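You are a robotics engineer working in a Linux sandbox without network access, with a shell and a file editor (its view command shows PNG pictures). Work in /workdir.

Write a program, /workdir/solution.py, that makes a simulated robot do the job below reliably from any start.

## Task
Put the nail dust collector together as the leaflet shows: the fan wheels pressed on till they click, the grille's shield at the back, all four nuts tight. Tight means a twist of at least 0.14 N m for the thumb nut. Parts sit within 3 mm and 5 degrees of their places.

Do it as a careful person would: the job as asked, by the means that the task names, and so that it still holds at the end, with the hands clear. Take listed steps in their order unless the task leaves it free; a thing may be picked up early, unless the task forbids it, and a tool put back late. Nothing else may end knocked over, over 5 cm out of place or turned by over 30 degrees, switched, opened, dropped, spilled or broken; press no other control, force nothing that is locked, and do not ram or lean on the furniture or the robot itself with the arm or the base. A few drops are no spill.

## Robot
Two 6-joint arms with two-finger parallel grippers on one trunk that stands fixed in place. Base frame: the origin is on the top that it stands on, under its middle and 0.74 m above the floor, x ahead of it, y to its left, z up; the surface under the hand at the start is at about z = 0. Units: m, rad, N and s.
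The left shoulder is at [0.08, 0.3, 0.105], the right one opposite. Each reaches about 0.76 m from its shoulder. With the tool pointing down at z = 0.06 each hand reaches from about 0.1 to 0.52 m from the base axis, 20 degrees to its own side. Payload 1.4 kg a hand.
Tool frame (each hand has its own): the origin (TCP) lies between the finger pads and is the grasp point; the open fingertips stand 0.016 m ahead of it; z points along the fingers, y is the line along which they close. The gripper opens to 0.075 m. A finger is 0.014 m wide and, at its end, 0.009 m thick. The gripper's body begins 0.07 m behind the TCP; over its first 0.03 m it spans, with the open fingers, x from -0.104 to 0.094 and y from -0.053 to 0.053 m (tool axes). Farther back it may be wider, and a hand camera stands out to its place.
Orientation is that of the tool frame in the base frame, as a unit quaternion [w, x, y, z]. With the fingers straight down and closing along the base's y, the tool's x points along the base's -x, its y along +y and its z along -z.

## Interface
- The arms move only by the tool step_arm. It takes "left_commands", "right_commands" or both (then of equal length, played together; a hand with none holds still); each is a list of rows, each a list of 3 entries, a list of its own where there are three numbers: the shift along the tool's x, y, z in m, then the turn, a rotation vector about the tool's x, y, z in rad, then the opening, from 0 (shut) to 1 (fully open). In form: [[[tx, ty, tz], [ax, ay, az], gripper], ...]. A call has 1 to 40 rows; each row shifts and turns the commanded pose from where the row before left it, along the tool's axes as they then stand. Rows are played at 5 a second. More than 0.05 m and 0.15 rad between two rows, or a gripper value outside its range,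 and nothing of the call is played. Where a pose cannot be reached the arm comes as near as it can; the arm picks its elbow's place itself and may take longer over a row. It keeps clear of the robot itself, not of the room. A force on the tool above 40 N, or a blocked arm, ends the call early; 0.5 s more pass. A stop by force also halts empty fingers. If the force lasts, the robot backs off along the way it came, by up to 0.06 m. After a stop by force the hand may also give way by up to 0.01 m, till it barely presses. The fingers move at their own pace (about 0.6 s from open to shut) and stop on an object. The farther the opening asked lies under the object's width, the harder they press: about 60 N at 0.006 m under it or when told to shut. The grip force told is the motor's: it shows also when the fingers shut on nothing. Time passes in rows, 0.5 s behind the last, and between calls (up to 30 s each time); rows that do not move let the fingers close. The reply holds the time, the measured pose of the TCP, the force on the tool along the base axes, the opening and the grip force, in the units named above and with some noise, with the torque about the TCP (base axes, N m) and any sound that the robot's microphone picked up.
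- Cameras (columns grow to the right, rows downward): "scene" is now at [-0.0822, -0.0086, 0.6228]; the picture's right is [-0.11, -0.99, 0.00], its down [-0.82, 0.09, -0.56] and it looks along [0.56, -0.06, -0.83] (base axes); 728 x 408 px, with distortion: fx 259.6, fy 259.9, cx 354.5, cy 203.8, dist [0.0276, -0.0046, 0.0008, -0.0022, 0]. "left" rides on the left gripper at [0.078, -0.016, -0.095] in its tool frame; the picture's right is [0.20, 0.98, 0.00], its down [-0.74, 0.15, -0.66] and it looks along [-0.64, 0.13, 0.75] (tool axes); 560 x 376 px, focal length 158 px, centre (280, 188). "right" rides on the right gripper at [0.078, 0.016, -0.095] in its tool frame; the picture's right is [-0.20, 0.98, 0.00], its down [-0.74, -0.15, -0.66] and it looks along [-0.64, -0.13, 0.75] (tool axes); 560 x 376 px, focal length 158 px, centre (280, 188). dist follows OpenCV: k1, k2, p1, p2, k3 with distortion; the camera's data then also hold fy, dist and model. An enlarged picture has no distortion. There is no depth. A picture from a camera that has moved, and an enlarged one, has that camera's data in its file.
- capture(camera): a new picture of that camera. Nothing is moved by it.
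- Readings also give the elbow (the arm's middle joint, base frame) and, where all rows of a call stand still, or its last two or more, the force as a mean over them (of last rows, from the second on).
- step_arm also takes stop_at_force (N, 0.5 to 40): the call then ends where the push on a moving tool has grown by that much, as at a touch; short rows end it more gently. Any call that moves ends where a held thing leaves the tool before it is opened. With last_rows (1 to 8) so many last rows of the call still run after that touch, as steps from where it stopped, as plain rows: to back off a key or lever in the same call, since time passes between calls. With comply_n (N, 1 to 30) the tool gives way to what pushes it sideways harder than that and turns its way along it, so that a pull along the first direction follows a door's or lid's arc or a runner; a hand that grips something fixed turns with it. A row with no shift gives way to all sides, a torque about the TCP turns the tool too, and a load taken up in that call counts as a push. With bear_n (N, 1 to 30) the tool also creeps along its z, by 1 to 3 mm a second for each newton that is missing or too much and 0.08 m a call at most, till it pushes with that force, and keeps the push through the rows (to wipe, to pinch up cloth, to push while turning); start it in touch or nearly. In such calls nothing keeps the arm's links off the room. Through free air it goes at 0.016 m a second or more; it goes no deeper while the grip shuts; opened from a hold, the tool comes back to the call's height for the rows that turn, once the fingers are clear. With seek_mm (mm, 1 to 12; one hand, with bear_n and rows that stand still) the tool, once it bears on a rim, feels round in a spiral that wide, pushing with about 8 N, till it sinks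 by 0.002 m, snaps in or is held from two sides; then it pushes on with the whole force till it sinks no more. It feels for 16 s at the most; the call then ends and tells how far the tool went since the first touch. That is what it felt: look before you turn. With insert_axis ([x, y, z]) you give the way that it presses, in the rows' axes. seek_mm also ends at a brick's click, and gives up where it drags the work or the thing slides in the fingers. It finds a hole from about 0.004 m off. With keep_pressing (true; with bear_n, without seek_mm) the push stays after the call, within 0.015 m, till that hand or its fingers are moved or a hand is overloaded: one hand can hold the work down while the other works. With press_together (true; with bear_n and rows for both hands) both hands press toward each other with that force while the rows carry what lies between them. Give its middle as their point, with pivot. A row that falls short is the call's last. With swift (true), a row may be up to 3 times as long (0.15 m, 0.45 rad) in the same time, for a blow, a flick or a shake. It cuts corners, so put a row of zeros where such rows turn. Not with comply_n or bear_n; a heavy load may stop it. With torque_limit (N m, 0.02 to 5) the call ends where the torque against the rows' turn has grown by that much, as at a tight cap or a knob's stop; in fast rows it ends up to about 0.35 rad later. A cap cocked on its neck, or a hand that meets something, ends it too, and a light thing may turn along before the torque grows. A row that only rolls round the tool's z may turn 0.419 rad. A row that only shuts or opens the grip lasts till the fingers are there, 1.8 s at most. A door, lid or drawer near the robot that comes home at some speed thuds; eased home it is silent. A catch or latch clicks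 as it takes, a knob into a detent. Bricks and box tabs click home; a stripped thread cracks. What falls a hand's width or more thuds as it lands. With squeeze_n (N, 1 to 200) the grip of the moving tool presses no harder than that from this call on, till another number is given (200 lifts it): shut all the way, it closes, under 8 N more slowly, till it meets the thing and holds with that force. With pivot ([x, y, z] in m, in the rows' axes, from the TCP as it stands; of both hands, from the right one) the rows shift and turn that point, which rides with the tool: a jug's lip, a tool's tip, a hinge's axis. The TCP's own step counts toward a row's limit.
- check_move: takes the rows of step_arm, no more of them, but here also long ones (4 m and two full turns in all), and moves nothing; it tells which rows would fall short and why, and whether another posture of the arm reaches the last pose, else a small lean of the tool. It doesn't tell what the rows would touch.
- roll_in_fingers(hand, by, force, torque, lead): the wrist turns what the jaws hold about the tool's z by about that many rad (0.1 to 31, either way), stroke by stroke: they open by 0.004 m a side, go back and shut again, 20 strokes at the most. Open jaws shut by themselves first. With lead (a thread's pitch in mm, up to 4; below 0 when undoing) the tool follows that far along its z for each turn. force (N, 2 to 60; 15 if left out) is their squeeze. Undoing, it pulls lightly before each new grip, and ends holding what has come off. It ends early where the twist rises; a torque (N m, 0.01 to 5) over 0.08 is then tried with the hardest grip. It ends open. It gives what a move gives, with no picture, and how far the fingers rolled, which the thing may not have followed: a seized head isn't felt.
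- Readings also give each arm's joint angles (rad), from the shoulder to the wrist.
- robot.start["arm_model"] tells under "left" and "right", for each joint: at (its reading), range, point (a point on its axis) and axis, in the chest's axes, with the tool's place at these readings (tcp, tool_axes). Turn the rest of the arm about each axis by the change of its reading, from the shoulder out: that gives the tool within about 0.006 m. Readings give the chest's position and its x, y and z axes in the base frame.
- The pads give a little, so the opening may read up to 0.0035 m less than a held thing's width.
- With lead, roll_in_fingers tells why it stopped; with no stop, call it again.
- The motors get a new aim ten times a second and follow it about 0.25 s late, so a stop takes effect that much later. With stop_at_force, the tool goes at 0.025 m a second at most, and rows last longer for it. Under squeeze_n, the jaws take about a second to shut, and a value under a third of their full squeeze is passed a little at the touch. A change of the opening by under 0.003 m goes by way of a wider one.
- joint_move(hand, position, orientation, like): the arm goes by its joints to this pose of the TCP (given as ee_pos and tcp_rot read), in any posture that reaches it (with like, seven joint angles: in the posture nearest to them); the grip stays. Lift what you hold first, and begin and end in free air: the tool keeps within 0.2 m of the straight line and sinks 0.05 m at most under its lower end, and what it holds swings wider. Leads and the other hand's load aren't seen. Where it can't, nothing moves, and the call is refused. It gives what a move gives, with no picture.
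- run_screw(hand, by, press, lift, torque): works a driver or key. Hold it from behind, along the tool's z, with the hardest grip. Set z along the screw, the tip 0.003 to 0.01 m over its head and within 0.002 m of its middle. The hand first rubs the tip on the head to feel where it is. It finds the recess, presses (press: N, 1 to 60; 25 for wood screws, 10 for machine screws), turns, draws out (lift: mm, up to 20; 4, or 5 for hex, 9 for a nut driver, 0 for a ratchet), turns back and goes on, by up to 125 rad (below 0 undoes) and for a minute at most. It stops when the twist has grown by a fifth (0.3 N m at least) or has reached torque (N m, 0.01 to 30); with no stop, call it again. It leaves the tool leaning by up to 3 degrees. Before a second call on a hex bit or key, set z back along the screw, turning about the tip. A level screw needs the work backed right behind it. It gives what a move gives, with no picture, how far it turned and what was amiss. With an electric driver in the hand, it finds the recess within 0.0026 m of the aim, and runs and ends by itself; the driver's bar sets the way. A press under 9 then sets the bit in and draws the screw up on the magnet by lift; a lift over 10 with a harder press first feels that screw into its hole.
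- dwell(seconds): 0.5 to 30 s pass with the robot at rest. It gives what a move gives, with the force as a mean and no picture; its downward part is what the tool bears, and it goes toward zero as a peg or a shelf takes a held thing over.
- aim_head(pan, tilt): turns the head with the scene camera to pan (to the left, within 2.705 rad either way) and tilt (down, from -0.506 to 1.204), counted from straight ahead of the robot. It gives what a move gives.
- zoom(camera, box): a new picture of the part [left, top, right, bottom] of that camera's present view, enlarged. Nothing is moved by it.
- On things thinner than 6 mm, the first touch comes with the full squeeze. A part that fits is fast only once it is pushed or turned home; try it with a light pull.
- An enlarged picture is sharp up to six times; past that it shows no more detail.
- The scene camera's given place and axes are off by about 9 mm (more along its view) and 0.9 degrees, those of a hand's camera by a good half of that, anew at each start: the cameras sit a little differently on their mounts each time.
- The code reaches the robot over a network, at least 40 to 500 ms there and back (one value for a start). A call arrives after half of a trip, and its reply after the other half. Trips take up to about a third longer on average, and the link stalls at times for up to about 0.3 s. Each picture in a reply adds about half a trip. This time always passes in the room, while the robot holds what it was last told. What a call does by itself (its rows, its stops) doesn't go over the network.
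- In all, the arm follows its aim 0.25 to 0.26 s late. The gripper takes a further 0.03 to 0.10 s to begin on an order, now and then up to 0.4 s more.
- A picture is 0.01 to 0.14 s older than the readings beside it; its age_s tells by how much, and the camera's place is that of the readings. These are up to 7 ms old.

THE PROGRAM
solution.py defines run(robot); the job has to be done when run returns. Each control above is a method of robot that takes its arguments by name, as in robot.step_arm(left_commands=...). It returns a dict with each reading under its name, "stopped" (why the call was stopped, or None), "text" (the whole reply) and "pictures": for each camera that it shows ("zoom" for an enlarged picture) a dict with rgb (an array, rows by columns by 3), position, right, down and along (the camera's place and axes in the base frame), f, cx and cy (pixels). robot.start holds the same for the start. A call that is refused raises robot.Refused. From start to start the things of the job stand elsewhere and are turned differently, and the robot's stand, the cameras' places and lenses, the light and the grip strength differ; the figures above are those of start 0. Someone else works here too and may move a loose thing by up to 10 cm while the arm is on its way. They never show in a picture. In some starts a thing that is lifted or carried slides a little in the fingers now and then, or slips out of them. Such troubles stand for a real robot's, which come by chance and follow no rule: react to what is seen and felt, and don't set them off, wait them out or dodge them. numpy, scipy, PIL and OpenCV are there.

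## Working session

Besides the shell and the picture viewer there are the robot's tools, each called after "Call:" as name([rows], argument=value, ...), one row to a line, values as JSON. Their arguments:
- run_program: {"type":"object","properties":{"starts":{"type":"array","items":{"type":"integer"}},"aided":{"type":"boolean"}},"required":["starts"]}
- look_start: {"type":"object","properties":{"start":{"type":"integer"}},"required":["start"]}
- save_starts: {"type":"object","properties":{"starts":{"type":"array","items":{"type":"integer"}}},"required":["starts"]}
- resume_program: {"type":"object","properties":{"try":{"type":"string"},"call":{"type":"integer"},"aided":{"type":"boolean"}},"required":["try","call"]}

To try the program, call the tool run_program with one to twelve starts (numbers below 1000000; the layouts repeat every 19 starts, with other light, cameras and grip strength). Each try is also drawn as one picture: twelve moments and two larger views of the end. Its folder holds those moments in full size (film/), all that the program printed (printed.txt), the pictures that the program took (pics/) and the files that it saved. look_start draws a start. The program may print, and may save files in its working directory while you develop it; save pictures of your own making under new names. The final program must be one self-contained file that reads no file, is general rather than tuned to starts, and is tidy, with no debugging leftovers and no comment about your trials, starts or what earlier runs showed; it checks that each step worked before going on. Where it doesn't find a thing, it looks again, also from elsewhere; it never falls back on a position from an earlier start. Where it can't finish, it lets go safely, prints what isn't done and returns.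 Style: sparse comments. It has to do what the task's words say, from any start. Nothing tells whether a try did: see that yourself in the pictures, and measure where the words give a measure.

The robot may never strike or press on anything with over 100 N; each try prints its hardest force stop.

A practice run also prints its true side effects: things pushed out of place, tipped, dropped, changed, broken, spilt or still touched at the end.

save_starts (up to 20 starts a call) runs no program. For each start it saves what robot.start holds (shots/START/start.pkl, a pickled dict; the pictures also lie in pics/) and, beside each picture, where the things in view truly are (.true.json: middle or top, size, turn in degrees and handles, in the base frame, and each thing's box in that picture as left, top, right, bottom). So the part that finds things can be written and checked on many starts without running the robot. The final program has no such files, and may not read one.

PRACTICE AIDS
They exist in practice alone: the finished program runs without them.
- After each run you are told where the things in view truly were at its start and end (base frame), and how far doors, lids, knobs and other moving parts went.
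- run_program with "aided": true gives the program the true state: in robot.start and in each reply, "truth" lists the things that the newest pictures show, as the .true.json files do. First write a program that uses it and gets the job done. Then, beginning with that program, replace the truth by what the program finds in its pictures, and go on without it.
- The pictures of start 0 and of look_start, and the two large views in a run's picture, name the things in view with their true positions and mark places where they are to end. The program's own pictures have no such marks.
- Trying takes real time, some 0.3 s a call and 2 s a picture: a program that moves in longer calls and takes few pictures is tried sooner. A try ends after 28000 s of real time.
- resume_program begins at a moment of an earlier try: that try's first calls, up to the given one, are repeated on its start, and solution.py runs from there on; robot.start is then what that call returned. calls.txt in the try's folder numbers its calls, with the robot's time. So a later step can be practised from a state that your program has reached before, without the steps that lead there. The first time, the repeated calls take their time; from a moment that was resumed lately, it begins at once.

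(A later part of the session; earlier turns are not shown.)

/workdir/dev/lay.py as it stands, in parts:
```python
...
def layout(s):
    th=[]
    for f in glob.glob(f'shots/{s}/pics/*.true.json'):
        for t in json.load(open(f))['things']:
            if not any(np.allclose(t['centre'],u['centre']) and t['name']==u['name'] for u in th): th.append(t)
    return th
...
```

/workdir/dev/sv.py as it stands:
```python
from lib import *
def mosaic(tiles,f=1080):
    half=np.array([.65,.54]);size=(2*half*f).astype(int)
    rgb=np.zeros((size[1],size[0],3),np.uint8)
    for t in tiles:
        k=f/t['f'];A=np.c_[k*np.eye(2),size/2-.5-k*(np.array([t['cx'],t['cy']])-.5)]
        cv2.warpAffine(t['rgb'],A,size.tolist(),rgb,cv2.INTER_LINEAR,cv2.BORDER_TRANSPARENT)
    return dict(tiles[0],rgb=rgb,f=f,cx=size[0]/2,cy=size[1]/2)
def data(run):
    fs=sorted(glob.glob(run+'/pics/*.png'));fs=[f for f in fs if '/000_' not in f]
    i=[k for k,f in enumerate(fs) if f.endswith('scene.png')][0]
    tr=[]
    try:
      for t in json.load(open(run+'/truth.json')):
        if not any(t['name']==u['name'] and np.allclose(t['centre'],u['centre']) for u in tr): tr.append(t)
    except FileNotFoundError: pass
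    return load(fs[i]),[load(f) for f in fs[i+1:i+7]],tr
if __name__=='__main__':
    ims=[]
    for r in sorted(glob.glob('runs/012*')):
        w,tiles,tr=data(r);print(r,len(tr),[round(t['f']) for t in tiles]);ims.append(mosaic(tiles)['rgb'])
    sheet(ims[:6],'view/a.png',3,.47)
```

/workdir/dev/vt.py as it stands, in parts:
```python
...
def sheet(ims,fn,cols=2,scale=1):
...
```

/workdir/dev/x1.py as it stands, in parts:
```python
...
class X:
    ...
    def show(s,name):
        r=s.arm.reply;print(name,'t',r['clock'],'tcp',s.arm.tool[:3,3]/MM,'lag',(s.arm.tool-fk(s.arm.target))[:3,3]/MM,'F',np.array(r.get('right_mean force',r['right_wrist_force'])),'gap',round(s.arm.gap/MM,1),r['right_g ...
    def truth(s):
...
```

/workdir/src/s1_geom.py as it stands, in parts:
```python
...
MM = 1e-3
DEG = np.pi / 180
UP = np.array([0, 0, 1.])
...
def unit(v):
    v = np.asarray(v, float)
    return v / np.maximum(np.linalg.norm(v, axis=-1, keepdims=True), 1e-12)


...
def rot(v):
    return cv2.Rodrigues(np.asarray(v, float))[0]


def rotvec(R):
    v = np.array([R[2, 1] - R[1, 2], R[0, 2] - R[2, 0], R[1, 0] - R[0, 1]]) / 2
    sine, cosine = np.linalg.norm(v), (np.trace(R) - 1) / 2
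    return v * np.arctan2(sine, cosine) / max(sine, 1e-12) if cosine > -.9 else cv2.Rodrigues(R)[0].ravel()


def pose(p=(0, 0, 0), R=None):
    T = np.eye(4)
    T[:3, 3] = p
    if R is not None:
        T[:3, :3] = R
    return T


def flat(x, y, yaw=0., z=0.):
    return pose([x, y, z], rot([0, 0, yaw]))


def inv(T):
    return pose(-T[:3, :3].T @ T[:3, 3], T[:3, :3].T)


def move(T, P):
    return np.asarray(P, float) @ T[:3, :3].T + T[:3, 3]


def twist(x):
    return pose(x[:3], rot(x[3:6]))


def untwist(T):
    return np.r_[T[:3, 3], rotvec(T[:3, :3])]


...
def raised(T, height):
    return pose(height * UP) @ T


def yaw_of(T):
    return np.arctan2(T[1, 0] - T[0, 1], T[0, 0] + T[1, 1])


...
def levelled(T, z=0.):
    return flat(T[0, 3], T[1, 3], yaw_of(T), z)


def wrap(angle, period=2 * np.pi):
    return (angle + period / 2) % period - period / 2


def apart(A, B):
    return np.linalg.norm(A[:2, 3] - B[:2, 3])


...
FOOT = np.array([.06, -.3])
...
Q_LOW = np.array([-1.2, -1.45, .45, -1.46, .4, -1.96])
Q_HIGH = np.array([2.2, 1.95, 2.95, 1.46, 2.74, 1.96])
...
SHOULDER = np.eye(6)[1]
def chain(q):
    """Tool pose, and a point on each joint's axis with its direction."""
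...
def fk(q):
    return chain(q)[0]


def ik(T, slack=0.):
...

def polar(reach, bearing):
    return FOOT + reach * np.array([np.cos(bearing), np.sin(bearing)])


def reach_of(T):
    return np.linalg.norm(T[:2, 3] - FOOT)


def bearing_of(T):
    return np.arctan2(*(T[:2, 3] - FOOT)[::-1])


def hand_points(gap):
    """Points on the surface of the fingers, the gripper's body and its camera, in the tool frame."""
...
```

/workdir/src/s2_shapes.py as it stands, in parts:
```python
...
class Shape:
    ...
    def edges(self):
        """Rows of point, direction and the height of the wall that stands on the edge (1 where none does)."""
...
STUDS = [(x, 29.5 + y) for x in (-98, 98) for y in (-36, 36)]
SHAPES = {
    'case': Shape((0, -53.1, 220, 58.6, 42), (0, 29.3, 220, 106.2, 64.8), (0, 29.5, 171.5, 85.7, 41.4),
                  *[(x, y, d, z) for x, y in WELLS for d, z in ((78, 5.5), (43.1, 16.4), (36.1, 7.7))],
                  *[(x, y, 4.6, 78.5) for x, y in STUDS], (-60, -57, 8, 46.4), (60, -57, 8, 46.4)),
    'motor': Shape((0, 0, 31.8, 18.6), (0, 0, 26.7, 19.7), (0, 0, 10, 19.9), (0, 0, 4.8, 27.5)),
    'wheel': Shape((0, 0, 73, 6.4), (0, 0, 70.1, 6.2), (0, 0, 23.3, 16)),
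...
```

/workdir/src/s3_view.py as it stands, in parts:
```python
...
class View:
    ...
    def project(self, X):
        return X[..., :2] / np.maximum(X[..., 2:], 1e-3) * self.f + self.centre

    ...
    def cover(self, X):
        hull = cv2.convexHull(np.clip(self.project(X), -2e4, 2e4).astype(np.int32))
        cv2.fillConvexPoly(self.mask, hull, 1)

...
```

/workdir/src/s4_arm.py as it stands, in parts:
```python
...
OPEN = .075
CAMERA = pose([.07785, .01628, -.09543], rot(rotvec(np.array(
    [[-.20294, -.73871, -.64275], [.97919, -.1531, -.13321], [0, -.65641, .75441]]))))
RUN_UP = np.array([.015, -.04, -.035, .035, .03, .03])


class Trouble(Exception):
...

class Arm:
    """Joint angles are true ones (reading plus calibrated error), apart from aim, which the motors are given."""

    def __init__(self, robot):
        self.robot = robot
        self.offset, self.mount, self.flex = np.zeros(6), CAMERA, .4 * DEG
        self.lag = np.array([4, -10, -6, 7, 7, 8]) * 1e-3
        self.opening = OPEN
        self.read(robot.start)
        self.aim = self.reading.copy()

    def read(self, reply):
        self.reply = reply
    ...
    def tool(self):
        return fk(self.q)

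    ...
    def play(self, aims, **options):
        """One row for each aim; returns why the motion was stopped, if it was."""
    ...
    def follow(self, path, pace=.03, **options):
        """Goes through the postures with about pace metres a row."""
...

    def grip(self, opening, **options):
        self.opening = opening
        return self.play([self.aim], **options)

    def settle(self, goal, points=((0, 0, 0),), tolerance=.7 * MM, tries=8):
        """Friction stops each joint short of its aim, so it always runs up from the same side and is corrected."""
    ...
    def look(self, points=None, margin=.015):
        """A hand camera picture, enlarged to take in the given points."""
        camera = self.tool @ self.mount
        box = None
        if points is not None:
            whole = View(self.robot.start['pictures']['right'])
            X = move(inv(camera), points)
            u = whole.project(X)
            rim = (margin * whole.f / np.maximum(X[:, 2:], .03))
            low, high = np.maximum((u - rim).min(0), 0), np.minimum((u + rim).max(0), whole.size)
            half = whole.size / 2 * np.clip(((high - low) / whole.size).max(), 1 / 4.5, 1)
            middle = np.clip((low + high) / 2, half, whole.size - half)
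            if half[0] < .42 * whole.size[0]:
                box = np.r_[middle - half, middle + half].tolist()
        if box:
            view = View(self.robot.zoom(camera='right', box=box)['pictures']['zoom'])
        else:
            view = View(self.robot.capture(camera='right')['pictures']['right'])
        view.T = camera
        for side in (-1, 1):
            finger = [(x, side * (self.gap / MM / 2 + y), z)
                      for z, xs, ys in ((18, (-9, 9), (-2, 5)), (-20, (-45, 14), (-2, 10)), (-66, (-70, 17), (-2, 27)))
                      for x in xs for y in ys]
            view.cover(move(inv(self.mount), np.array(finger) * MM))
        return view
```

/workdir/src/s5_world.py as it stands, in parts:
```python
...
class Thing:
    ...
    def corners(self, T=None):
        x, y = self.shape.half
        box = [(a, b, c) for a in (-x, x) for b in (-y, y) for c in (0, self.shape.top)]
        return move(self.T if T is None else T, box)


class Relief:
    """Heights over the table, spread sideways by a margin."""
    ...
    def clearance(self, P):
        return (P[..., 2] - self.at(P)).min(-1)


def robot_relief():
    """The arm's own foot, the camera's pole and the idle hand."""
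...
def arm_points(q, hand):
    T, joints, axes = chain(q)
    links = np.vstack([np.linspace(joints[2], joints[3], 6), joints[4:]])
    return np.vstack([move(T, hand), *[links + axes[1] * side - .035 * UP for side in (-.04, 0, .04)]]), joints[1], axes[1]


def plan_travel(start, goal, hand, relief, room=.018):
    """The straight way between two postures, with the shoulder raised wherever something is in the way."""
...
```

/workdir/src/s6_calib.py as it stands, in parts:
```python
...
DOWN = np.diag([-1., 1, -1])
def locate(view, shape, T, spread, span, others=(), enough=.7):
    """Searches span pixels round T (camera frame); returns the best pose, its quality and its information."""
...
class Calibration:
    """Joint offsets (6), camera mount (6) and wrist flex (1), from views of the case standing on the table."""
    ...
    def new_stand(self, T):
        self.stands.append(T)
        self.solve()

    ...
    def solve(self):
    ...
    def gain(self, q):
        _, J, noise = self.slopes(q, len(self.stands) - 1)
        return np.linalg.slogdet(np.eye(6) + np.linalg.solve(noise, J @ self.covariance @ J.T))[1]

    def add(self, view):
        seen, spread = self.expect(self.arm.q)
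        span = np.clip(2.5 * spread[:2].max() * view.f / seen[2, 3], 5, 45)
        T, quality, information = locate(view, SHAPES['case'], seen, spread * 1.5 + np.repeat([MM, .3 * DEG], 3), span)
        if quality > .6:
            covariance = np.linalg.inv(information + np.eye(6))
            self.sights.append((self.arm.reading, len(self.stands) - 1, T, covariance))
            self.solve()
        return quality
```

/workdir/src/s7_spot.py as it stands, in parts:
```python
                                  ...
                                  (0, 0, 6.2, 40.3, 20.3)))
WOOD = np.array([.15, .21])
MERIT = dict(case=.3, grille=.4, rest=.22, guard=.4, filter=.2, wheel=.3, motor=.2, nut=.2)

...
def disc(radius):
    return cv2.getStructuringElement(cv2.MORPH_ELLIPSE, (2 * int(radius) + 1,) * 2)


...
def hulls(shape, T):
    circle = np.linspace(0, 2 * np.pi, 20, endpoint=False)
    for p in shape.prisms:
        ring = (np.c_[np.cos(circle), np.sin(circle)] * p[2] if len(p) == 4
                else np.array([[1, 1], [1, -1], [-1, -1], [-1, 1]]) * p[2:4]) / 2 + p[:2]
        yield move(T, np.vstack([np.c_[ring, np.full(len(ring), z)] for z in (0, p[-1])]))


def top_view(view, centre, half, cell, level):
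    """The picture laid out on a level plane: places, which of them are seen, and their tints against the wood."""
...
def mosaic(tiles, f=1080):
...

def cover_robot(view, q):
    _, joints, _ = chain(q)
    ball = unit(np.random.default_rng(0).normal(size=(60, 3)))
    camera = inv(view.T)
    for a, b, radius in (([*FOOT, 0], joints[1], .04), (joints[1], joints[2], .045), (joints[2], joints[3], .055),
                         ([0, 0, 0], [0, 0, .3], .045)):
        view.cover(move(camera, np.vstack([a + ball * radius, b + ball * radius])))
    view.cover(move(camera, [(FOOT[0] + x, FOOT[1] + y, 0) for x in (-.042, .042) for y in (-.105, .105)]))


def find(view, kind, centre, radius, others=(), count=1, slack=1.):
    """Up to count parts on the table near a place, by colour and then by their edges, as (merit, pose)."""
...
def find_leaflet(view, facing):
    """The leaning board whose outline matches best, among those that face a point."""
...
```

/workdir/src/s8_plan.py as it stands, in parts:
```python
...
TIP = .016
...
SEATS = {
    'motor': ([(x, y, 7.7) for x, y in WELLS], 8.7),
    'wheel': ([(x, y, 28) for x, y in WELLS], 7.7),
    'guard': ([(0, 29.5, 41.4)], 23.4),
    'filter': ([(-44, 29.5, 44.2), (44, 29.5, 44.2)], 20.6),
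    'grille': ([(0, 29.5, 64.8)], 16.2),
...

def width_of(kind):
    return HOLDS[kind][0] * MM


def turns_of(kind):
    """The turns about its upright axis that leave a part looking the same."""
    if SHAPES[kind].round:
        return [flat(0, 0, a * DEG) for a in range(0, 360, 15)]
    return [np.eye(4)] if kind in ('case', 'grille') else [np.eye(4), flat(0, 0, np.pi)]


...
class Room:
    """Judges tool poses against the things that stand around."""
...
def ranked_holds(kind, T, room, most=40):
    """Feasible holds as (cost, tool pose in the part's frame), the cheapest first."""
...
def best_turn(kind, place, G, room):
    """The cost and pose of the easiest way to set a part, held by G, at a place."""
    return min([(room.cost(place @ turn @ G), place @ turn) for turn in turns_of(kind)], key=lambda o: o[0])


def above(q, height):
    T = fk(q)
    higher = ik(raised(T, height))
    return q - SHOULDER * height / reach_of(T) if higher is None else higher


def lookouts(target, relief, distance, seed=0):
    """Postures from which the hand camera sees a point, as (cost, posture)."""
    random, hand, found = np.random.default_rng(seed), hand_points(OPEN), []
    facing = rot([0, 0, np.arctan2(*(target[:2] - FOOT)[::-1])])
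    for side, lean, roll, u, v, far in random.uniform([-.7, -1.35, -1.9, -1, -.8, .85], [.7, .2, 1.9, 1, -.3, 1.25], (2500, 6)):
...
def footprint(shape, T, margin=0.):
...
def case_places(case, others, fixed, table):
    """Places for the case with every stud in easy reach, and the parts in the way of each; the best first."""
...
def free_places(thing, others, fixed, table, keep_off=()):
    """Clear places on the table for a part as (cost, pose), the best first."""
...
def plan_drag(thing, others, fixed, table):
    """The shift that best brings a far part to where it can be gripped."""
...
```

```bash
cd /workdir; python3 - <<'E'
def sub(fn,a,b):
    s=open(fn).read();assert a in s,(fn,a);open(fn,'w').write(s.replace(a,b))
sub('src/s7_spot.py',"MERIT = dict(case=.3, grille=.4, rest=.22, guard=.4, filter=.2, wheel=.3, motor=.2, nut=.2)","MERIT = dict(case=.3, grille=.4, rest=.22, guard=.42, filter=.2, wheel=.25, motor=.2, nut=.21)")
sub('src/s4_arm.py',"""RUN_UP = np.array([.015, -.04, -.035, .035, .03, .03])
""","""RUN_UP = np.array([.015, -.04, -.035, .035, .03, .03])
STIFFNESS = np.array([80, 80, 80, 10, 10, 10])
""")
sub('src/s4_arm.py',"""        self.opening = OPEN
        self.read""","""        self.opening, self.adrift = OPEN, False
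        self.read""")
sub('src/s4_arm.py',"""                self.aim = self.reading.copy()
                return self.reply['stopped']
""","""                self.aim, self.adrift = self.reading.copy(), True
                return self.reply['stopped']

    def resync(self):
        \"\"\"In free air: sets the commanded pose anew after the robot has changed it by itself.\"\"\"
        if self.adrift:
            T = fk(self.aim)
            turn = rotvec(T[:3, :3])
            angle = np.linalg.norm(turn)
            try:
                self.read(self.robot.joint_move(
                    hand='right', position=T[:3, 3].tolist(), like=np.insert(self.aim, 2, 0).tolist(),
                    orientation=np.r_[np.cos(angle / 2), unit(turn) * np.sin(angle / 2)].tolist()))
                self.adrift = False
            except self.robot.Refused:
                pass
""")
sub('src/s4_arm.py',"""    def grip(self""","""    def shift(self, step, pace=.01, **options):
        \"\"\"Moves the aim along a straight line, or as nearly so as the joints allow.\"\"\"
        count = int(np.linalg.norm(step) / .008) + 1
        path = [self.target]
        for _ in range(count):
            path.append(shifted(path[-1], np.asarray(step) / count))
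        return self.follow(path[1:], pace, **options)

    def strain(self, force):
        \"\"\"How far the aim must lead the joints for the tool to exert a force.\"\"\"
        T, points, axes = chain(self.q)
        return np.cross(axes, T[:3, 3] - points) @ force / STIFFNESS

    def grip(self""")
sub('src/s1_geom.py',"""def polar(reach""","""def shifted(q, step):
    \"\"\"The posture that moves the tool by a small step, giving up some of its direction at a joint's limit.\"\"\"
    goal = pose(step) @ fk(q)
    exact = ik(goal)
    if exact is not None:
        return exact
    for _ in range(3):
        T, points, axes = chain(q)
        J = np.c_[np.cross(axes, T[:3, 3] - points), axes * .05].T
        miss = np.r_[goal[:3, 3] - T[:3, 3], rotvec(goal[:3, :3] @ T[:3, :3].T) * .05]
        for _ in range(2):
            new = q + J.T @ np.linalg.solve(J @ J.T + 1e-5 * np.eye(6), miss)
            J = J * ((new > Q_LOW) & (new < Q_HIGH))
        q = np.clip(new, Q_LOW, Q_HIGH)
    return q


def polar(reach""")
sub('src/s8_plan.py',"""def above(q, height):
    T = fk(q)
    higher = ik(raised(T, height))
    return q - SHOULDER * height / reach_of(T) if higher is None else higher
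""","""def above(q, height):
    for _ in range(4):
        q = shifted(q, UP * height / 4)
    return q


def dip(q, depth):
    \"\"\"The turn of the shoulder alone that lowers the tool by depth; the other joints then stay stuck where they are.\"\"\"
    return SHOULDER * depth / max(reach_of(fk(q)) - .02, .1)
""")
E
cat > src/s9_job.py <<'E'


# ---------------------------------------------------------------- the job

PARK = np.array([0, -.35, .85, .3, 1.57, 0])
TABLE_MIDDLE = np.array([.38, -.28])
ORDER = [(kind, i) for kind in ('motor', 'wheel', 'guard', 'filter', 'grille', 'nut', 'rest')
         for i in range(len(SEATS[kind][0]))]


class Eyes:
    """What the robot knows of the table, and the moves that it makes to find out."""

    def __init__(self, robot):
        self.robot, self.arm = robot, Arm(robot)
        self.calibration = Calibration(self.arm)
        self.case = Thing('case', np.eye(4))
        self.things, self.seated = [], {}
        self.fixed, self.table, self.eye = robot_relief(), None, None
        self.held, self.grip = None, None

    def others(self, *skip):
        return [t for t in self.things if t is not self.held and t not in skip]

    def loose(self, kind=None):
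        return [t for t in self.others(self.case) if t.seat is None and kind in (None, t.kind)]

    def missing(self, kind):
        return len(SEATS[kind][0]) - sum(t.kind == kind for t in self.things)

    def set_case(self, T):
        self.case.T = levelled(T)
        for thing in self.seated.values():
            thing.T = self.case.T @ thing.seat

    def hand(self):
        points = hand_points(max(self.arm.gap, self.arm.opening))
        return points if self.held is None else np.vstack([points, move(inv(self.grip), self.held.shape.sole)])

    def travel(self, goal, pace=.03):
        """Goes to a posture, or as near above it as is safe for a fast move."""
        arm = self.arm
        path = plan_travel(arm.target, goal, self.hand(), Relief(self.others(), self.fixed, .012))
        if path is None:
            raise Trouble('no way leads there')
        if arm.adrift:
            arm.follow(path[:1])
            arm.resync()
        stopped = arm.follow(list(path), pace)
        if stopped:
            raise Trouble(f'the arm was stopped: {stopped}')

    def occluders(self, view, thing, case=None):
        camera, case = inv(view.T), self.case.T if case is None else case
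        near = [(t.shape, case if t is self.case else t.T if t.seat is None else case @ t.seat)
                for t in self.others(thing) if apart(t.T, view.T) < .35 or apart(t.T, thing.T) < .2]
        if self.held is not None and thing is not self.held:
            near.append((self.held.shape, self.arm.tool @ inv(self.grip)))
        return [(shape, camera @ T) for shape, T in near]

    def measure(self, thing, view, T=None, across=.008, depth=.0025, lean=.007, turn=.04):
        """A thing's pose in a hand camera picture, and how well it matches."""
        T = thing.T if T is None else T
        seen = inv(view.T) @ T
        spread = [across, across, depth, lean, lean, .001 if thing.shape.round else turn]
        span = np.clip(2 * across * view.f / max(seen[2, 3], .05), 5, 70)
        seen, quality, _ = locate(view, thing.shape, seen, spread, span, self.occluders(view, thing))
        note('measure', thing.kind, round(quality, 2), untwist(inv(T) @ view.T @ seen) / MMDEG, pic=(view, thing.shape, seen))
        return view.T @ seen, quality

    def hide(self, view, things):
        for thing in things:
            for points in hulls(thing.shape, thing.T):
                X = move(inv(view.T), points)
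                if X[:, 2].min() > .01:
                    view.cover(X)

    def survey(self, anchored=False):
        """Finds all loose parts with the scene camera; anchored, it trusts the case to be where it is known."""
        robot = self.robot
        if self.eye is None:
            self.arm.follow([PARK])
            robot.aim_head(pan=-.45, tilt=.95)
        else:
            self.travel(PARK)
        whole = robot.capture(camera='scene')['pictures']['scene']
        size = np.tile(whole['rgb'].shape[1::-1], 2)
        boxes = [np.array([x - .34, y - .19, x + .34, y + .19]) * whole['f'] + [whole['cx'], whole['cy']] * 2
                 for y in (-.36, 0, .36) for x in (-.32, .32)]
        view = mosaic([robot.zoom(camera='scene', box=np.clip(b, 0, size).tolist())['pictures']['zoom'] for b in boxes])
        first = self.eye is None
        view.T = view.T if first else self.eye
        cover_robot(view, self.arm.q)
        self.things = [self.case, *self.seated.values()]
        T, quality = (None, 0) if first else self.measure(self.case, view, depth=.005, lean=.01)
        if quality < .55:
            anchored = False
            found = find(view, 'case', TABLE_MIDDLE, .5, slack=6 if first else 1)
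            if not found:
                raise Trouble('the case is not in sight')
            T = found[0][1]
        if first or anchored:
            view.T = self.eye = (self.case.T if anchored else levelled(T)) @ inv(T) @ view.T
        if not anchored:
            self.set_case(T)
        if self.table is None or anchored and not self.seated:
            board = View(whole)
            board.T = view.T
            self.leaflet = Thing('leaflet', find_leaflet(board, self.case.T[:2, 3] if first else polar(.42, .1), None if first else self.leaflet.T))
            self.fixed = Relief([self.leaflet], robot_relief()).map
        self.hide(view, [self.leaflet, *self.things])
        for kind in ('grille', 'rest', 'guard', 'filter', 'wheel', 'motor', 'nut'):
            if self.missing(kind) > 0:
                found = find(view, kind, TABLE_MIDDLE, .5, count=self.missing(kind))
                self.things += [Thing(kind, levelled(T)) for _, T in found]
                self.hide(view, self.loose(kind))
                note('survey', kind, [(round(m, 2), *(T[:2, 3] / MM).round().tolist()) for m, T in found])
        if self.table is None:
            self.table = cv2.convexHull(np.vstack([footprint(t.shape, t.T, .004) for t in self.things if t is not self.case]
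                                                  + [footprint(self.case.shape, self.case.T, -.01), STAND]))[:, 0]

    def calibrate(self, count):
        """Looks at the case from several sides to learn the arm's errors and the case's place."""
        arm, calibration, case = self.arm, self.calibration, self.case
        calibration.new_stand(case.T)
        relief, hand, random = Relief(self.others(), self.fixed, .03), hand_points(OPEN), np.random.default_rng(0)
        target, facing, postures = move(case.T, [0, .01, .04]), rot([0, 0, bearing_of(case.T)]), []
        for side, lean, roll, u, v, far in random.uniform([-.7, -1.1, -1.7, -.35, -.55, .18], [.7, 0, 1.7, .35, -.35, .27], (4000, 6)):
            R = facing @ rot([side, lean, 0]) @ DOWN @ rot([0, 0, roll])
            ray = CAMERA[:3, :3] @ unit([u, v, 1])
            q = ik(pose(target - R @ (ray * far + CAMERA[:3, 3]), R), -.06) if R[2] @ ray < -.65 else None
            if q is not None and len(postures) < 60 and relief.clearance(arm_points(q, hand)[0]) > .04:
                postures.append(q)
        failures = 0
        while count:
            q = postures.pop(int(np.argmax([calibration.gain(q) - .15 * np.abs(q - arm.q).sum() for q in postures])))
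            self.travel(q + RUN_UP)
            arm.follow([q], .01)
            view = arm.look()
            quality = calibration.add(view, self.occluders(view, case))
            note('calibrate', round(quality, 2), calibration.x[:6] / DEG, calibration.x[6:9] / MM, pic=(view, case.shape, inv(arm.tool @ arm.mount) @ calibration.stands[-1]))
            count, failures = count - (quality > .6), failures + (quality <= .6)
            if failures > 3 or not postures:
                raise Trouble('the case is not where it was')
        self.set_case(calibration.stands[-1])

    def look_at(self, target, distance, attempt=0):
        found = lookouts(target, Relief(self.others(), self.fixed, .015), distance, attempt)
        if not found:
            raise Trouble('no posture gives a view')
        self.travel(min(found, key=lambda o: o[0] + .1 * np.abs(o[1] - self.arm.q).sum())[1])

    def confirm(self, thing):
        """Measures a loose part from here; where someone has moved it, it is looked for round about."""
        T, quality = self.measure(thing, self.arm.look(thing.corners(), .02))
        if quality < GOOD[thing.kind]:
            view = self.arm.look()
            self.hide(view, self.others(thing))
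            found = find(view, thing.kind, thing.T[:2, 3], .13)
            note('refind', thing.kind, [(round(m, 2), *(T[:2, 3] / MM).round().tolist()) for m, T in found], pic=(view, thing.shape, inv(view.T) @ (found[0][1] if found else thing.T)))
            if not found:
                if thing is not self.case:
                    self.things.remove(thing)
                raise Trouble(f'the {thing.kind} is not where it was')
            T = found[0][1]
        if thing is self.case:
            self.set_case(T)
        thing.T = levelled(T)
        return T

    def search(self, kind):
        """Looks with the hand camera where the scene camera cannot, and then everywhere else."""
        behind = self.case.T[:2, 3] + unit(self.case.T[:2, 3] - self.eye[:2, 3]) * .15
        places = [polar(.12, -.3), behind] + [polar(r, b) for r, b in ((.2, 1.6), (.36, 1.2), (.3, .5), (.3, -.4), (.5, 0), (.6, -.35))]
        for place in places:
            try:
                self.look_at(np.r_[place, .01], .26)
            except Trouble:
                continue
            view = self.arm.look()
            self.hide(view, [self.leaflet, *self.others()])
            cover_foot(view)
            found = find(view, kind, place, .17, count=self.missing(kind))
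            note('search', kind, place, [(round(m, 2), *(T[:2, 3] / MM).round().tolist()) for m, T in found], pic=(view, SHAPES[kind], inv(view.T) @ (found[0][1] if found else flat(*place))))
            self.things += [Thing(kind, levelled(T)) for _, T in found]
            if found:
                return
        raise Trouble(f'no {kind} is in sight')


class Hands(Eyes):
    """Picking up, putting down and dragging."""

    def room(self, thing, gap, margin=.004):
        return Room(self.others(thing), self.fixed, min(width_of(thing.kind) + gap, OPEN), margin)

    def holds(self, thing, place=None):
        """The holds that suit both the part where it lies and the place, the best first."""
        holds = ranked_holds(thing.kind, thing.T, self.room(thing, .022))
        if place is None:
            return holds
        room = self.room(thing, .006, .002)
        if thing.kind == 'rest':
            room = Room([], self.fixed, OPEN)
        costs = [(cost + best_turn(thing.kind, place, G, room)[0], G) for cost, G in holds[:24]]
        return sorted([o for o in costs if o[0] < np.inf], key=lambda o: o[0])

    def pick(self, thing, G):
        """Returns False if the part was not where the hold was planned for."""
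        arm, kind = self.arm, thing.kind
        planned = thing.T
        q = ik(planned @ G)
        arm.opening = min(width_of(kind) + .022, OPEN)
        self.travel(above(q, .04))
        T = self.confirm(thing)
        if thing.shape.round:
            T = flat(*T[:2, 3], yaw_of(planned), T[2, 3])
        T = levelled(T, np.clip(T[2, 3], -.005, .005))
        q = ik(T @ G, .02)
        if q is None or apart(T, planned) > .008 or abs(wrap(yaw_of(T) - yaw_of(planned))) > .12:
            return False
        lift = dip(q, .005)
        arm.follow([above(q, h) + RUN_UP for h in (.025, .015)], .015)
        miss = arm.settle(q - lift, tolerance=1.2 * MM)
        arm.play([arm.aim + lift * k for k in (.5, 1)])
        note('at grasp', kind, round(miss / MM, 1), untwist(inv(fk(q)) @ arm.tool) / MMDEG, arm.lag / DEG)
        arm.grip(0)
        offset = untwist(inv(T @ G) @ arm.tool) * [1, 0, 1, 0, 1, 0]
        note('grip', round(arm.gap / MM, 1), arm.reply['right_grip_force'], offset / MMDEG)
        self.held, self.grip = thing, G @ twist(offset)
        if not -.005 < arm.gap - width_of(kind) < .004:
            self.release()
            raise Trouble(f'the fingers missed the {kind}')
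        return True

    def check_held(self):
        if self.arm.gap < width_of(self.held.kind) - .005 or self.arm.gap < .0008:
            thing, self.held = self.held, None
            if thing is not self.case:
                self.things.remove(thing)
            raise Trouble(f'the {thing.kind} slipped out')

    def release(self, extra=.016, height=.035):
        thing, arm = self.held, self.arm
        thing.T = levelled(arm.tool @ inv(self.grip)) if thing.seat is None else self.case.T @ thing.seat
        arm.play([(arm.aim + arm.reading) / 2, arm.reading - arm.lag])
        arm.grip(min(width_of(thing.kind) + extra, OPEN))
        self.held = None
        arm.shift(UP * height)

    def put(self, T):
        arm = self.arm
        q = ik(T @ self.grip, .03)
        arm.shift(UP * .03)
        self.check_held()
        self.travel(above(q, .025))
        self.check_held()
        arm.follow([above(q, .012), q, above(q, -.006)], .008)
        note('put', untwist(inv(T) @ arm.tool @ inv(self.grip)) / MMDEG)
        self.release()

    def stow(self, thing, keep_off=()):
        """Takes a part to a clear place within easy reach."""
        for _ in range(4):
            self.bring_near(thing)
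            places = free_places(thing, self.others(thing), self.fixed, self.table, keep_off)
            room = self.room(thing, .018)
            options = []
            for cost, G in self.holds(thing)[:6]:
                for extra, place in places[:150:3]:
                    turns = turns_of(thing.kind)[::3] if thing.shape.round else [np.eye(4)]
                    options += [(cost + extra + room.cost(place @ turn @ G), G, place @ turn) for turn in turns]
                    if min(o[0] for o in options) < cost + extra + .5:
                        break
            cost, G, place = min(options, key=lambda o: o[0], default=(np.inf, None, None))
            if cost == np.inf:
                raise Trouble(f'there is no room for the {thing.kind}')
            note('stow', thing.kind, round(cost, 1), thing.T[:2, 3] / MM, place[:2, 3] / MM)
            if self.pick(thing, G):
                return self.put(place)
        raise Trouble(f'the {thing.kind} does not stay in place')

    def bring_near(self, thing):
        """Drags a part that cannot be gripped well where it lies, after clearing its way if need be."""
        for _ in range(7):
            holds = self.holds(thing)
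            now = holds[0][0] if holds else np.inf
            if now < 4.5 or holds and thing.shape.round:
                return
            cost, step = plan_drag(thing, self.others(thing), self.fixed, self.table)
            options = [(cost, None, step)]
            if cost > 5:
                for other in self.loose():
                    if other is not thing and reach_of(other.T) < reach_of(thing.T) and apart(other.T, thing.T) < .4:
                        cost, step = plan_drag(thing, self.others(thing, other), self.fixed, self.table)
                        holds = self.holds(other)
                        options.append((cost + 2 + (min(holds[0][0], 4) if holds else 4) / 2, other, step))
            cost, other, step = min(options, key=lambda o: o[0])
            note('bring', thing.kind, round(now, 1), [(round(c, 1), o and o.kind) for c, o, _ in options], step)
            if now < cost + 1:
                return
            if step is None:
                break
            if other is None:
                self.drag(thing, step)
            else:
                lane = np.vstack([footprint(thing.shape, T, .02) for T in (thing.T, pose(step) @ thing.T)])
                self.stow(other, [cv2.convexHull(lane)[:, 0]])
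        raise Trouble(f'the {thing.kind} is out of reach')

    def drag(self, thing, step):
        arm, planned = self.arm, thing.T
        room = Room(self.others(thing), self.fixed, 0)
        T = plan_press(thing, step, room)
        if T is None:
            raise Trouble(f'the {thing.kind} is out of reach')
        arm.opening = 0
        self.travel(above(ik(T), .035))
        seen = self.confirm(thing)
        q = ik(levelled(seen, seen[2, 3]) @ inv(planned) @ T, .03)
        if q is None or apart(seen, planned) > .012:
            return
        arm.follow([above(q, .012), q], .008)
        arm.play([arm.aim + arm.strain(-7 * UP) * k for k in (.3, .6, 1, 1)])
        start = arm.tool[:3, 3]
        note('pressed', (start - fk(q)[:3, 3]) / MM)
        way, count = unit(step), int(np.linalg.norm(step) / .01) + 1
        for _ in range(count):
            q = shifted(q, step / count)
            path = [] if _ == 0 else path
            path.append(q + lead(q, 3 * way - 7 * UP))
        arm.follow(path, .008)
        moved = (arm.tool[:3, 3] - start) * [1, 1, 0]
        note('dragged', step / MM, moved / MM)
        arm.play([(arm.aim + arm.reading) / 2, arm.reading])
        arm.shift(UP * .05, .015)
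        thing.T = pose(moved) @ thing.T
        self.confirm(thing)

    def move_case(self):
        """Sets the case where the hand can come straight down on every stud."""
        arm, case = self.arm, self.case
        for _ in range(12):
            if max(reach_of(case.T @ pose([x * MM, y * MM, 0])) for x, y in STUDS) < .38:
                return
            holds = self.holds(case)
            for _, place, clash in case_places(case, self.loose(), self.fixed, self.table):
                room = Room(self.others(case, *clash), self.fixed, .03)
                options = [(cost + room.cost(place @ G), G) for cost, G in holds]
                cost, G = min(options, key=lambda o: o[0], default=(np.inf, None))
                if cost < np.inf:
                    break
            else:
                raise Trouble('there is no room for the case')
            note('case place', round(reach_of(place), 2), round(bearing_of(place) / DEG), round(yaw_of(place) / DEG), [t.kind for t in clash], round(cost, 1))
            if clash:
                for thing in sorted(clash, key=lambda t: -t.shape.half[0]):
                    self.stow(thing, [footprint(case.shape, place, .035)])
                self.survey()
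            elif self.pick(case, G):
                self.carry_case(place)
                self.calibrate(3)
                self.survey(anchored=True)
        raise Trouble('the case could not be brought near')

    def carry_case(self, place):
        arm, weight = self.arm, 9 * UP
        start, goal = arm.q, ik(place @ self.grip, .03)
        path = plan_travel(above(start, .02), above(goal, .02), self.hand(), Relief(self.others(), self.fixed, .008), .022)
        if path is None:
            self.release()
            raise Trouble('no way leads there')
        arm.play([arm.aim + lead(start, weight) * k for k in (.3, .6, 1)])
        arm.follow([q + lead(q, weight) for q in (start, *path)], .012)
        note('carried', untwist(inv(place) @ arm.tool @ inv(self.grip)) / MMDEG, arm.gap / MM)
        self.check_held()
        arm.follow([q + lead(q, weight * k) for q, k in ((above(goal, .02), 1), (above(goal, -.003), 1), (goal, 0))], .006)
        self.release()
        self.set_case(self.case.T)
E
python3 - <<'E'
def sub(fn,a,b):
    s=open(fn).read();assert a in s,(fn,a);open(fn,'w').write(s.replace(a,b))
sub('/workdir/src/s4_arm.py','''    def strain(self, force):
        """How far the aim must lead the joints for the tool to exert a force."""
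        T, points, axes = chain(self.q)
        return np.cross(axes, T[:3, 3] - points) @ force / STIFFNESS

''','')
sub('/workdir/src/s4_arm.py','''class Arm:''','''def lead(q, force):
    """How far the aim must lead the joints for the tool to exert a force."""
    T, points, axes = chain(q)
    return np.cross(axes, T[:3, 3] - points) @ force / STIFFNESS


class Arm:''')
sub('/workdir/src/s9_job.py',"arm.strain(-7 * UP)","lead(q, -7 * UP)")
sub('/workdir/src/s9_job.py',"""        way, count = unit(step), int(np.linalg.norm(step) / .01) + 1
        for _ in range(count):
            q = shifted(q, step / count)
            path = [] if _ == 0 else path
            path.append(q + lead(q, 3 * way - 7 * UP))
""","""        path, count = [], int(np.linalg.norm(step) / .01) + 1
        for _ in range(count):
            q = shifted(q, step / count)
            path.append(q + lead(q, 3 * unit(step) - 7 * UP))
""")
sub('/workdir/src/s6_calib.py',"def add(self, view):","def add(self, view, others):")
sub('/workdir/src/s6_calib.py',"spread * 1.5 + np.repeat([MM, .3 * DEG], 3), span)","spread * 1.5 + np.repeat([MM, .3 * DEG], 3), span, others)")
sub('/workdir/src/s7_spot.py','''def cover_robot(view, q):
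    _, joints, _ = chain(q)
    ball = unit(np.random.default_rng(0).normal(size=(60, 3)))
    camera = inv(view.T)
    for a, b, radius in (([*FOOT, 0], joints[1], .04), (joints[1], joints[2], .045), (joints[2], joints[3], .055),
                         ([0, 0, 0], [0, 0, .3], .045)):
        view.cover(move(camera, np.vstack([a + ball * radius, b + ball * radius])))
    view.cover(move(camera, [(FOOT[0] + x, FOOT[1] + y, 0) for x in (-.042, .042) for y in (-.105, .105)]))
''','''def cover_robot(view, q):
    joints, ball = chain(q)[1], unit(np.random.default_rng(0).normal(size=(60, 3)))
    links = (([*FOOT, 0], joints[1], .04), (joints[1], joints[2], .045), (joints[2], joints[3], .055), (0 * UP, .3 * UP, .045))
    plate = [(FOOT[0] + x, FOOT[1] + y, 0) for x in (-.042, .042) for y in (-.105, .105)]
    for points in [np.vstack([a + ball * radius, b + ball * radius]) for a, b, radius in links] + [plate]:
        X = move(inv(view.T), points)
        if np.sum(X[:, 2] > .02) > 2:
            view.cover(X[X[:, 2] > .02])
''')
sub('/workdir/src/s9_job.py',"cover_foot(view)","cover_robot(view, self.arm.q)")
sub('/workdir/src/s9_job.py',"""        if self.table is None or anchored and not self.seated:
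            board = View(whole)
            board.T = view.T
            self.leaflet = Thing('leaflet', find_leaflet(board, self.case.T[:2, 3] if first else polar(.42, .1), None if first else self.leaflet.T))
            self.fixed = Relief([self.leaflet], robot_relief()).map
""","""        if first:
            self.board = View(whole)
            self.board.T = view.T
            self.leaflet_seen = inv(view.T) @ find_leaflet(self.board, self.case.T[:2, 3])
        self.leaflet = Thing('leaflet', levelled(view.T @ self.leaflet_seen))
        self.fixed = Relief([self.leaflet], robot_relief()).map
""".replace('self.board','board'))
sub('/workdir/src/s9_job.py',"""        if self.table is None:
            self.table = cv2.convexHull(np.vstack([footprint(t.shape, t.T, .004) for t in self.things if t is not self.case]
                                                  + [footprint(self.case.shape, self.case.T, -.01), STAND]))[:, 0]
""","""        if first or anchored and not self.seated:
            self.table = find_table(view, self.things)
""")
sub('/workdir/src/s9_job.py',"ORDER = [","GOOD = dict(case=.5, grille=.5, rest=.4, guard=.5, filter=.5, wheel=.5, motor=.5, nut=.5)\nORDER = [")
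open('/workdir/src/s7_spot.py','a').write('''

def find_table(view, things):
    """The outline of the wooden top, kept a little inside its edges."""
    cell = .005
    xy, known, warm, yellow, dark = top_view(view, TABLE_MIDDLE, 130, cell, 0.)
    wood = known & (cv2.blur(yellow - warm, (3, 3)) < .12) & (warm + yellow > .15) & (dark < .6)
    wood = cv2.morphologyEx(wood.astype(np.uint8), cv2.MORPH_OPEN, disc(4))
    count, labels, sizes, _ = cv2.connectedComponentsWithStats(cv2.erode(wood, disc(2)))
    points = [xy[labels == 1 + sizes[1:, cv2.CC_STAT_AREA].argmax()]] if count > 1 else []
    points += [footprint(t.shape, t.T, -.005) for t in things] + [[FOOT, (0, 0)]]
    return cv2.convexHull(np.vstack(points).astype(np.float32))[:, 0]
''')
sub('/workdir/src/s9_job.py',"TABLE_MIDDLE = np.array([.38, -.28])\n","")
sub('/workdir/src/s7_spot.py',"WOOD = np","TABLE_MIDDLE = np.array([.38, -.28])\nWOOD = np")
open('/workdir/src/s8_plan.py','a').write('''

def plan_press(thing, step, room):
    """The pose from which the shut fingertips best press on a part to drag it."""
    facing, options = rot([0, 0, bearing_of(thing.T)]), []
    for point in np.array(PRESS[thing.kind]) * MM:
        touch = move(thing.T, point)
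        for tilt in np.arange(0, 70, 5) * DEG:
            for roll in (1.5, -1.5, 0):
                R = facing @ rot([0, -tilt, 0]) @ DOWN @ rot([0, 0, roll])
                T = pose(touch + (.001 + .009 * np.sin(tilt)) * UP - R[:, 2] * TIP, R)
                cost = room.cost(T) + room.cost(pose(step) @ T)
                options.append((cost + 2 * tilt + (roll == 0) + 20 * np.linalg.norm(touch[:2] - FOOT) + 60 * np.hypot(*point[:2]), T))
    cost, T = min(options, key=lambda o: o[0])
    return T if cost < np.inf else None
''')
sub('/workdir/src/s8_plan.py',"""

def width_of""","""# Where the fingertips may press to drag a part.
PRESS = {
    'motor': [(0, 0, 27.5)],
    'wheel': [(0, 0, 16)],
    'guard': [(x, 0, 2.8) for x in (-60, -35, 35, 60)],
    'filter': [(-22, 0, 8.8), (22, 0, 8.8)],
    'grille': [(x, 0, 3) for x in (-70, 0, 70)],
    'nut': [(0, 0, 16.4)],
    'rest': [(x, 0, 35) for x in (-60, -30, 0, 30, 60)],
}


def width_of""")
E
cat > dev/t6.py <<'E'
from lib import *
from sv import data
from lay import *
PARK=np.array([0,-.35,.85,.3,1.57,0])
ims=[]
for r in range(19,29):
    w,tiles,tr=data(f'runs/012_start{r}');v=mosaic(tiles);t=[t for t in tr if t['name'].endswith('case')][0];T0=flat(*t['centre'][:2],t['yaw']*DEG)
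    T2,q,_=locate(v,SHAPES['case'],inv(v.T)@T0,[.008,.008,.008,.024,.024,.06],40);v.T=T0@inv(T2);cover_robot(v,PARK)
    things=[Thing(t['name'].split()[-1],flat(*t['centre'][:2],t['yaw']*DEG)) for t in tr+layout(r%19) if t['name'].split()[-1] in SHAPES]
    Eyes.hide(None,v,things);H=find_table(v,[t for t in things if t.kind!='leaflet']);im=v.rgb.copy();cv2.polylines(im,[v.project(move(inv(v.T),np.c_[H,0*H[:,0]])).astype(np.int32)],True,(255,0,0),4);ims.append(im)
sheet(ims,'view/a.png',5,.22)
E
python3 dev/t6.py
```

```text
(no output)
```

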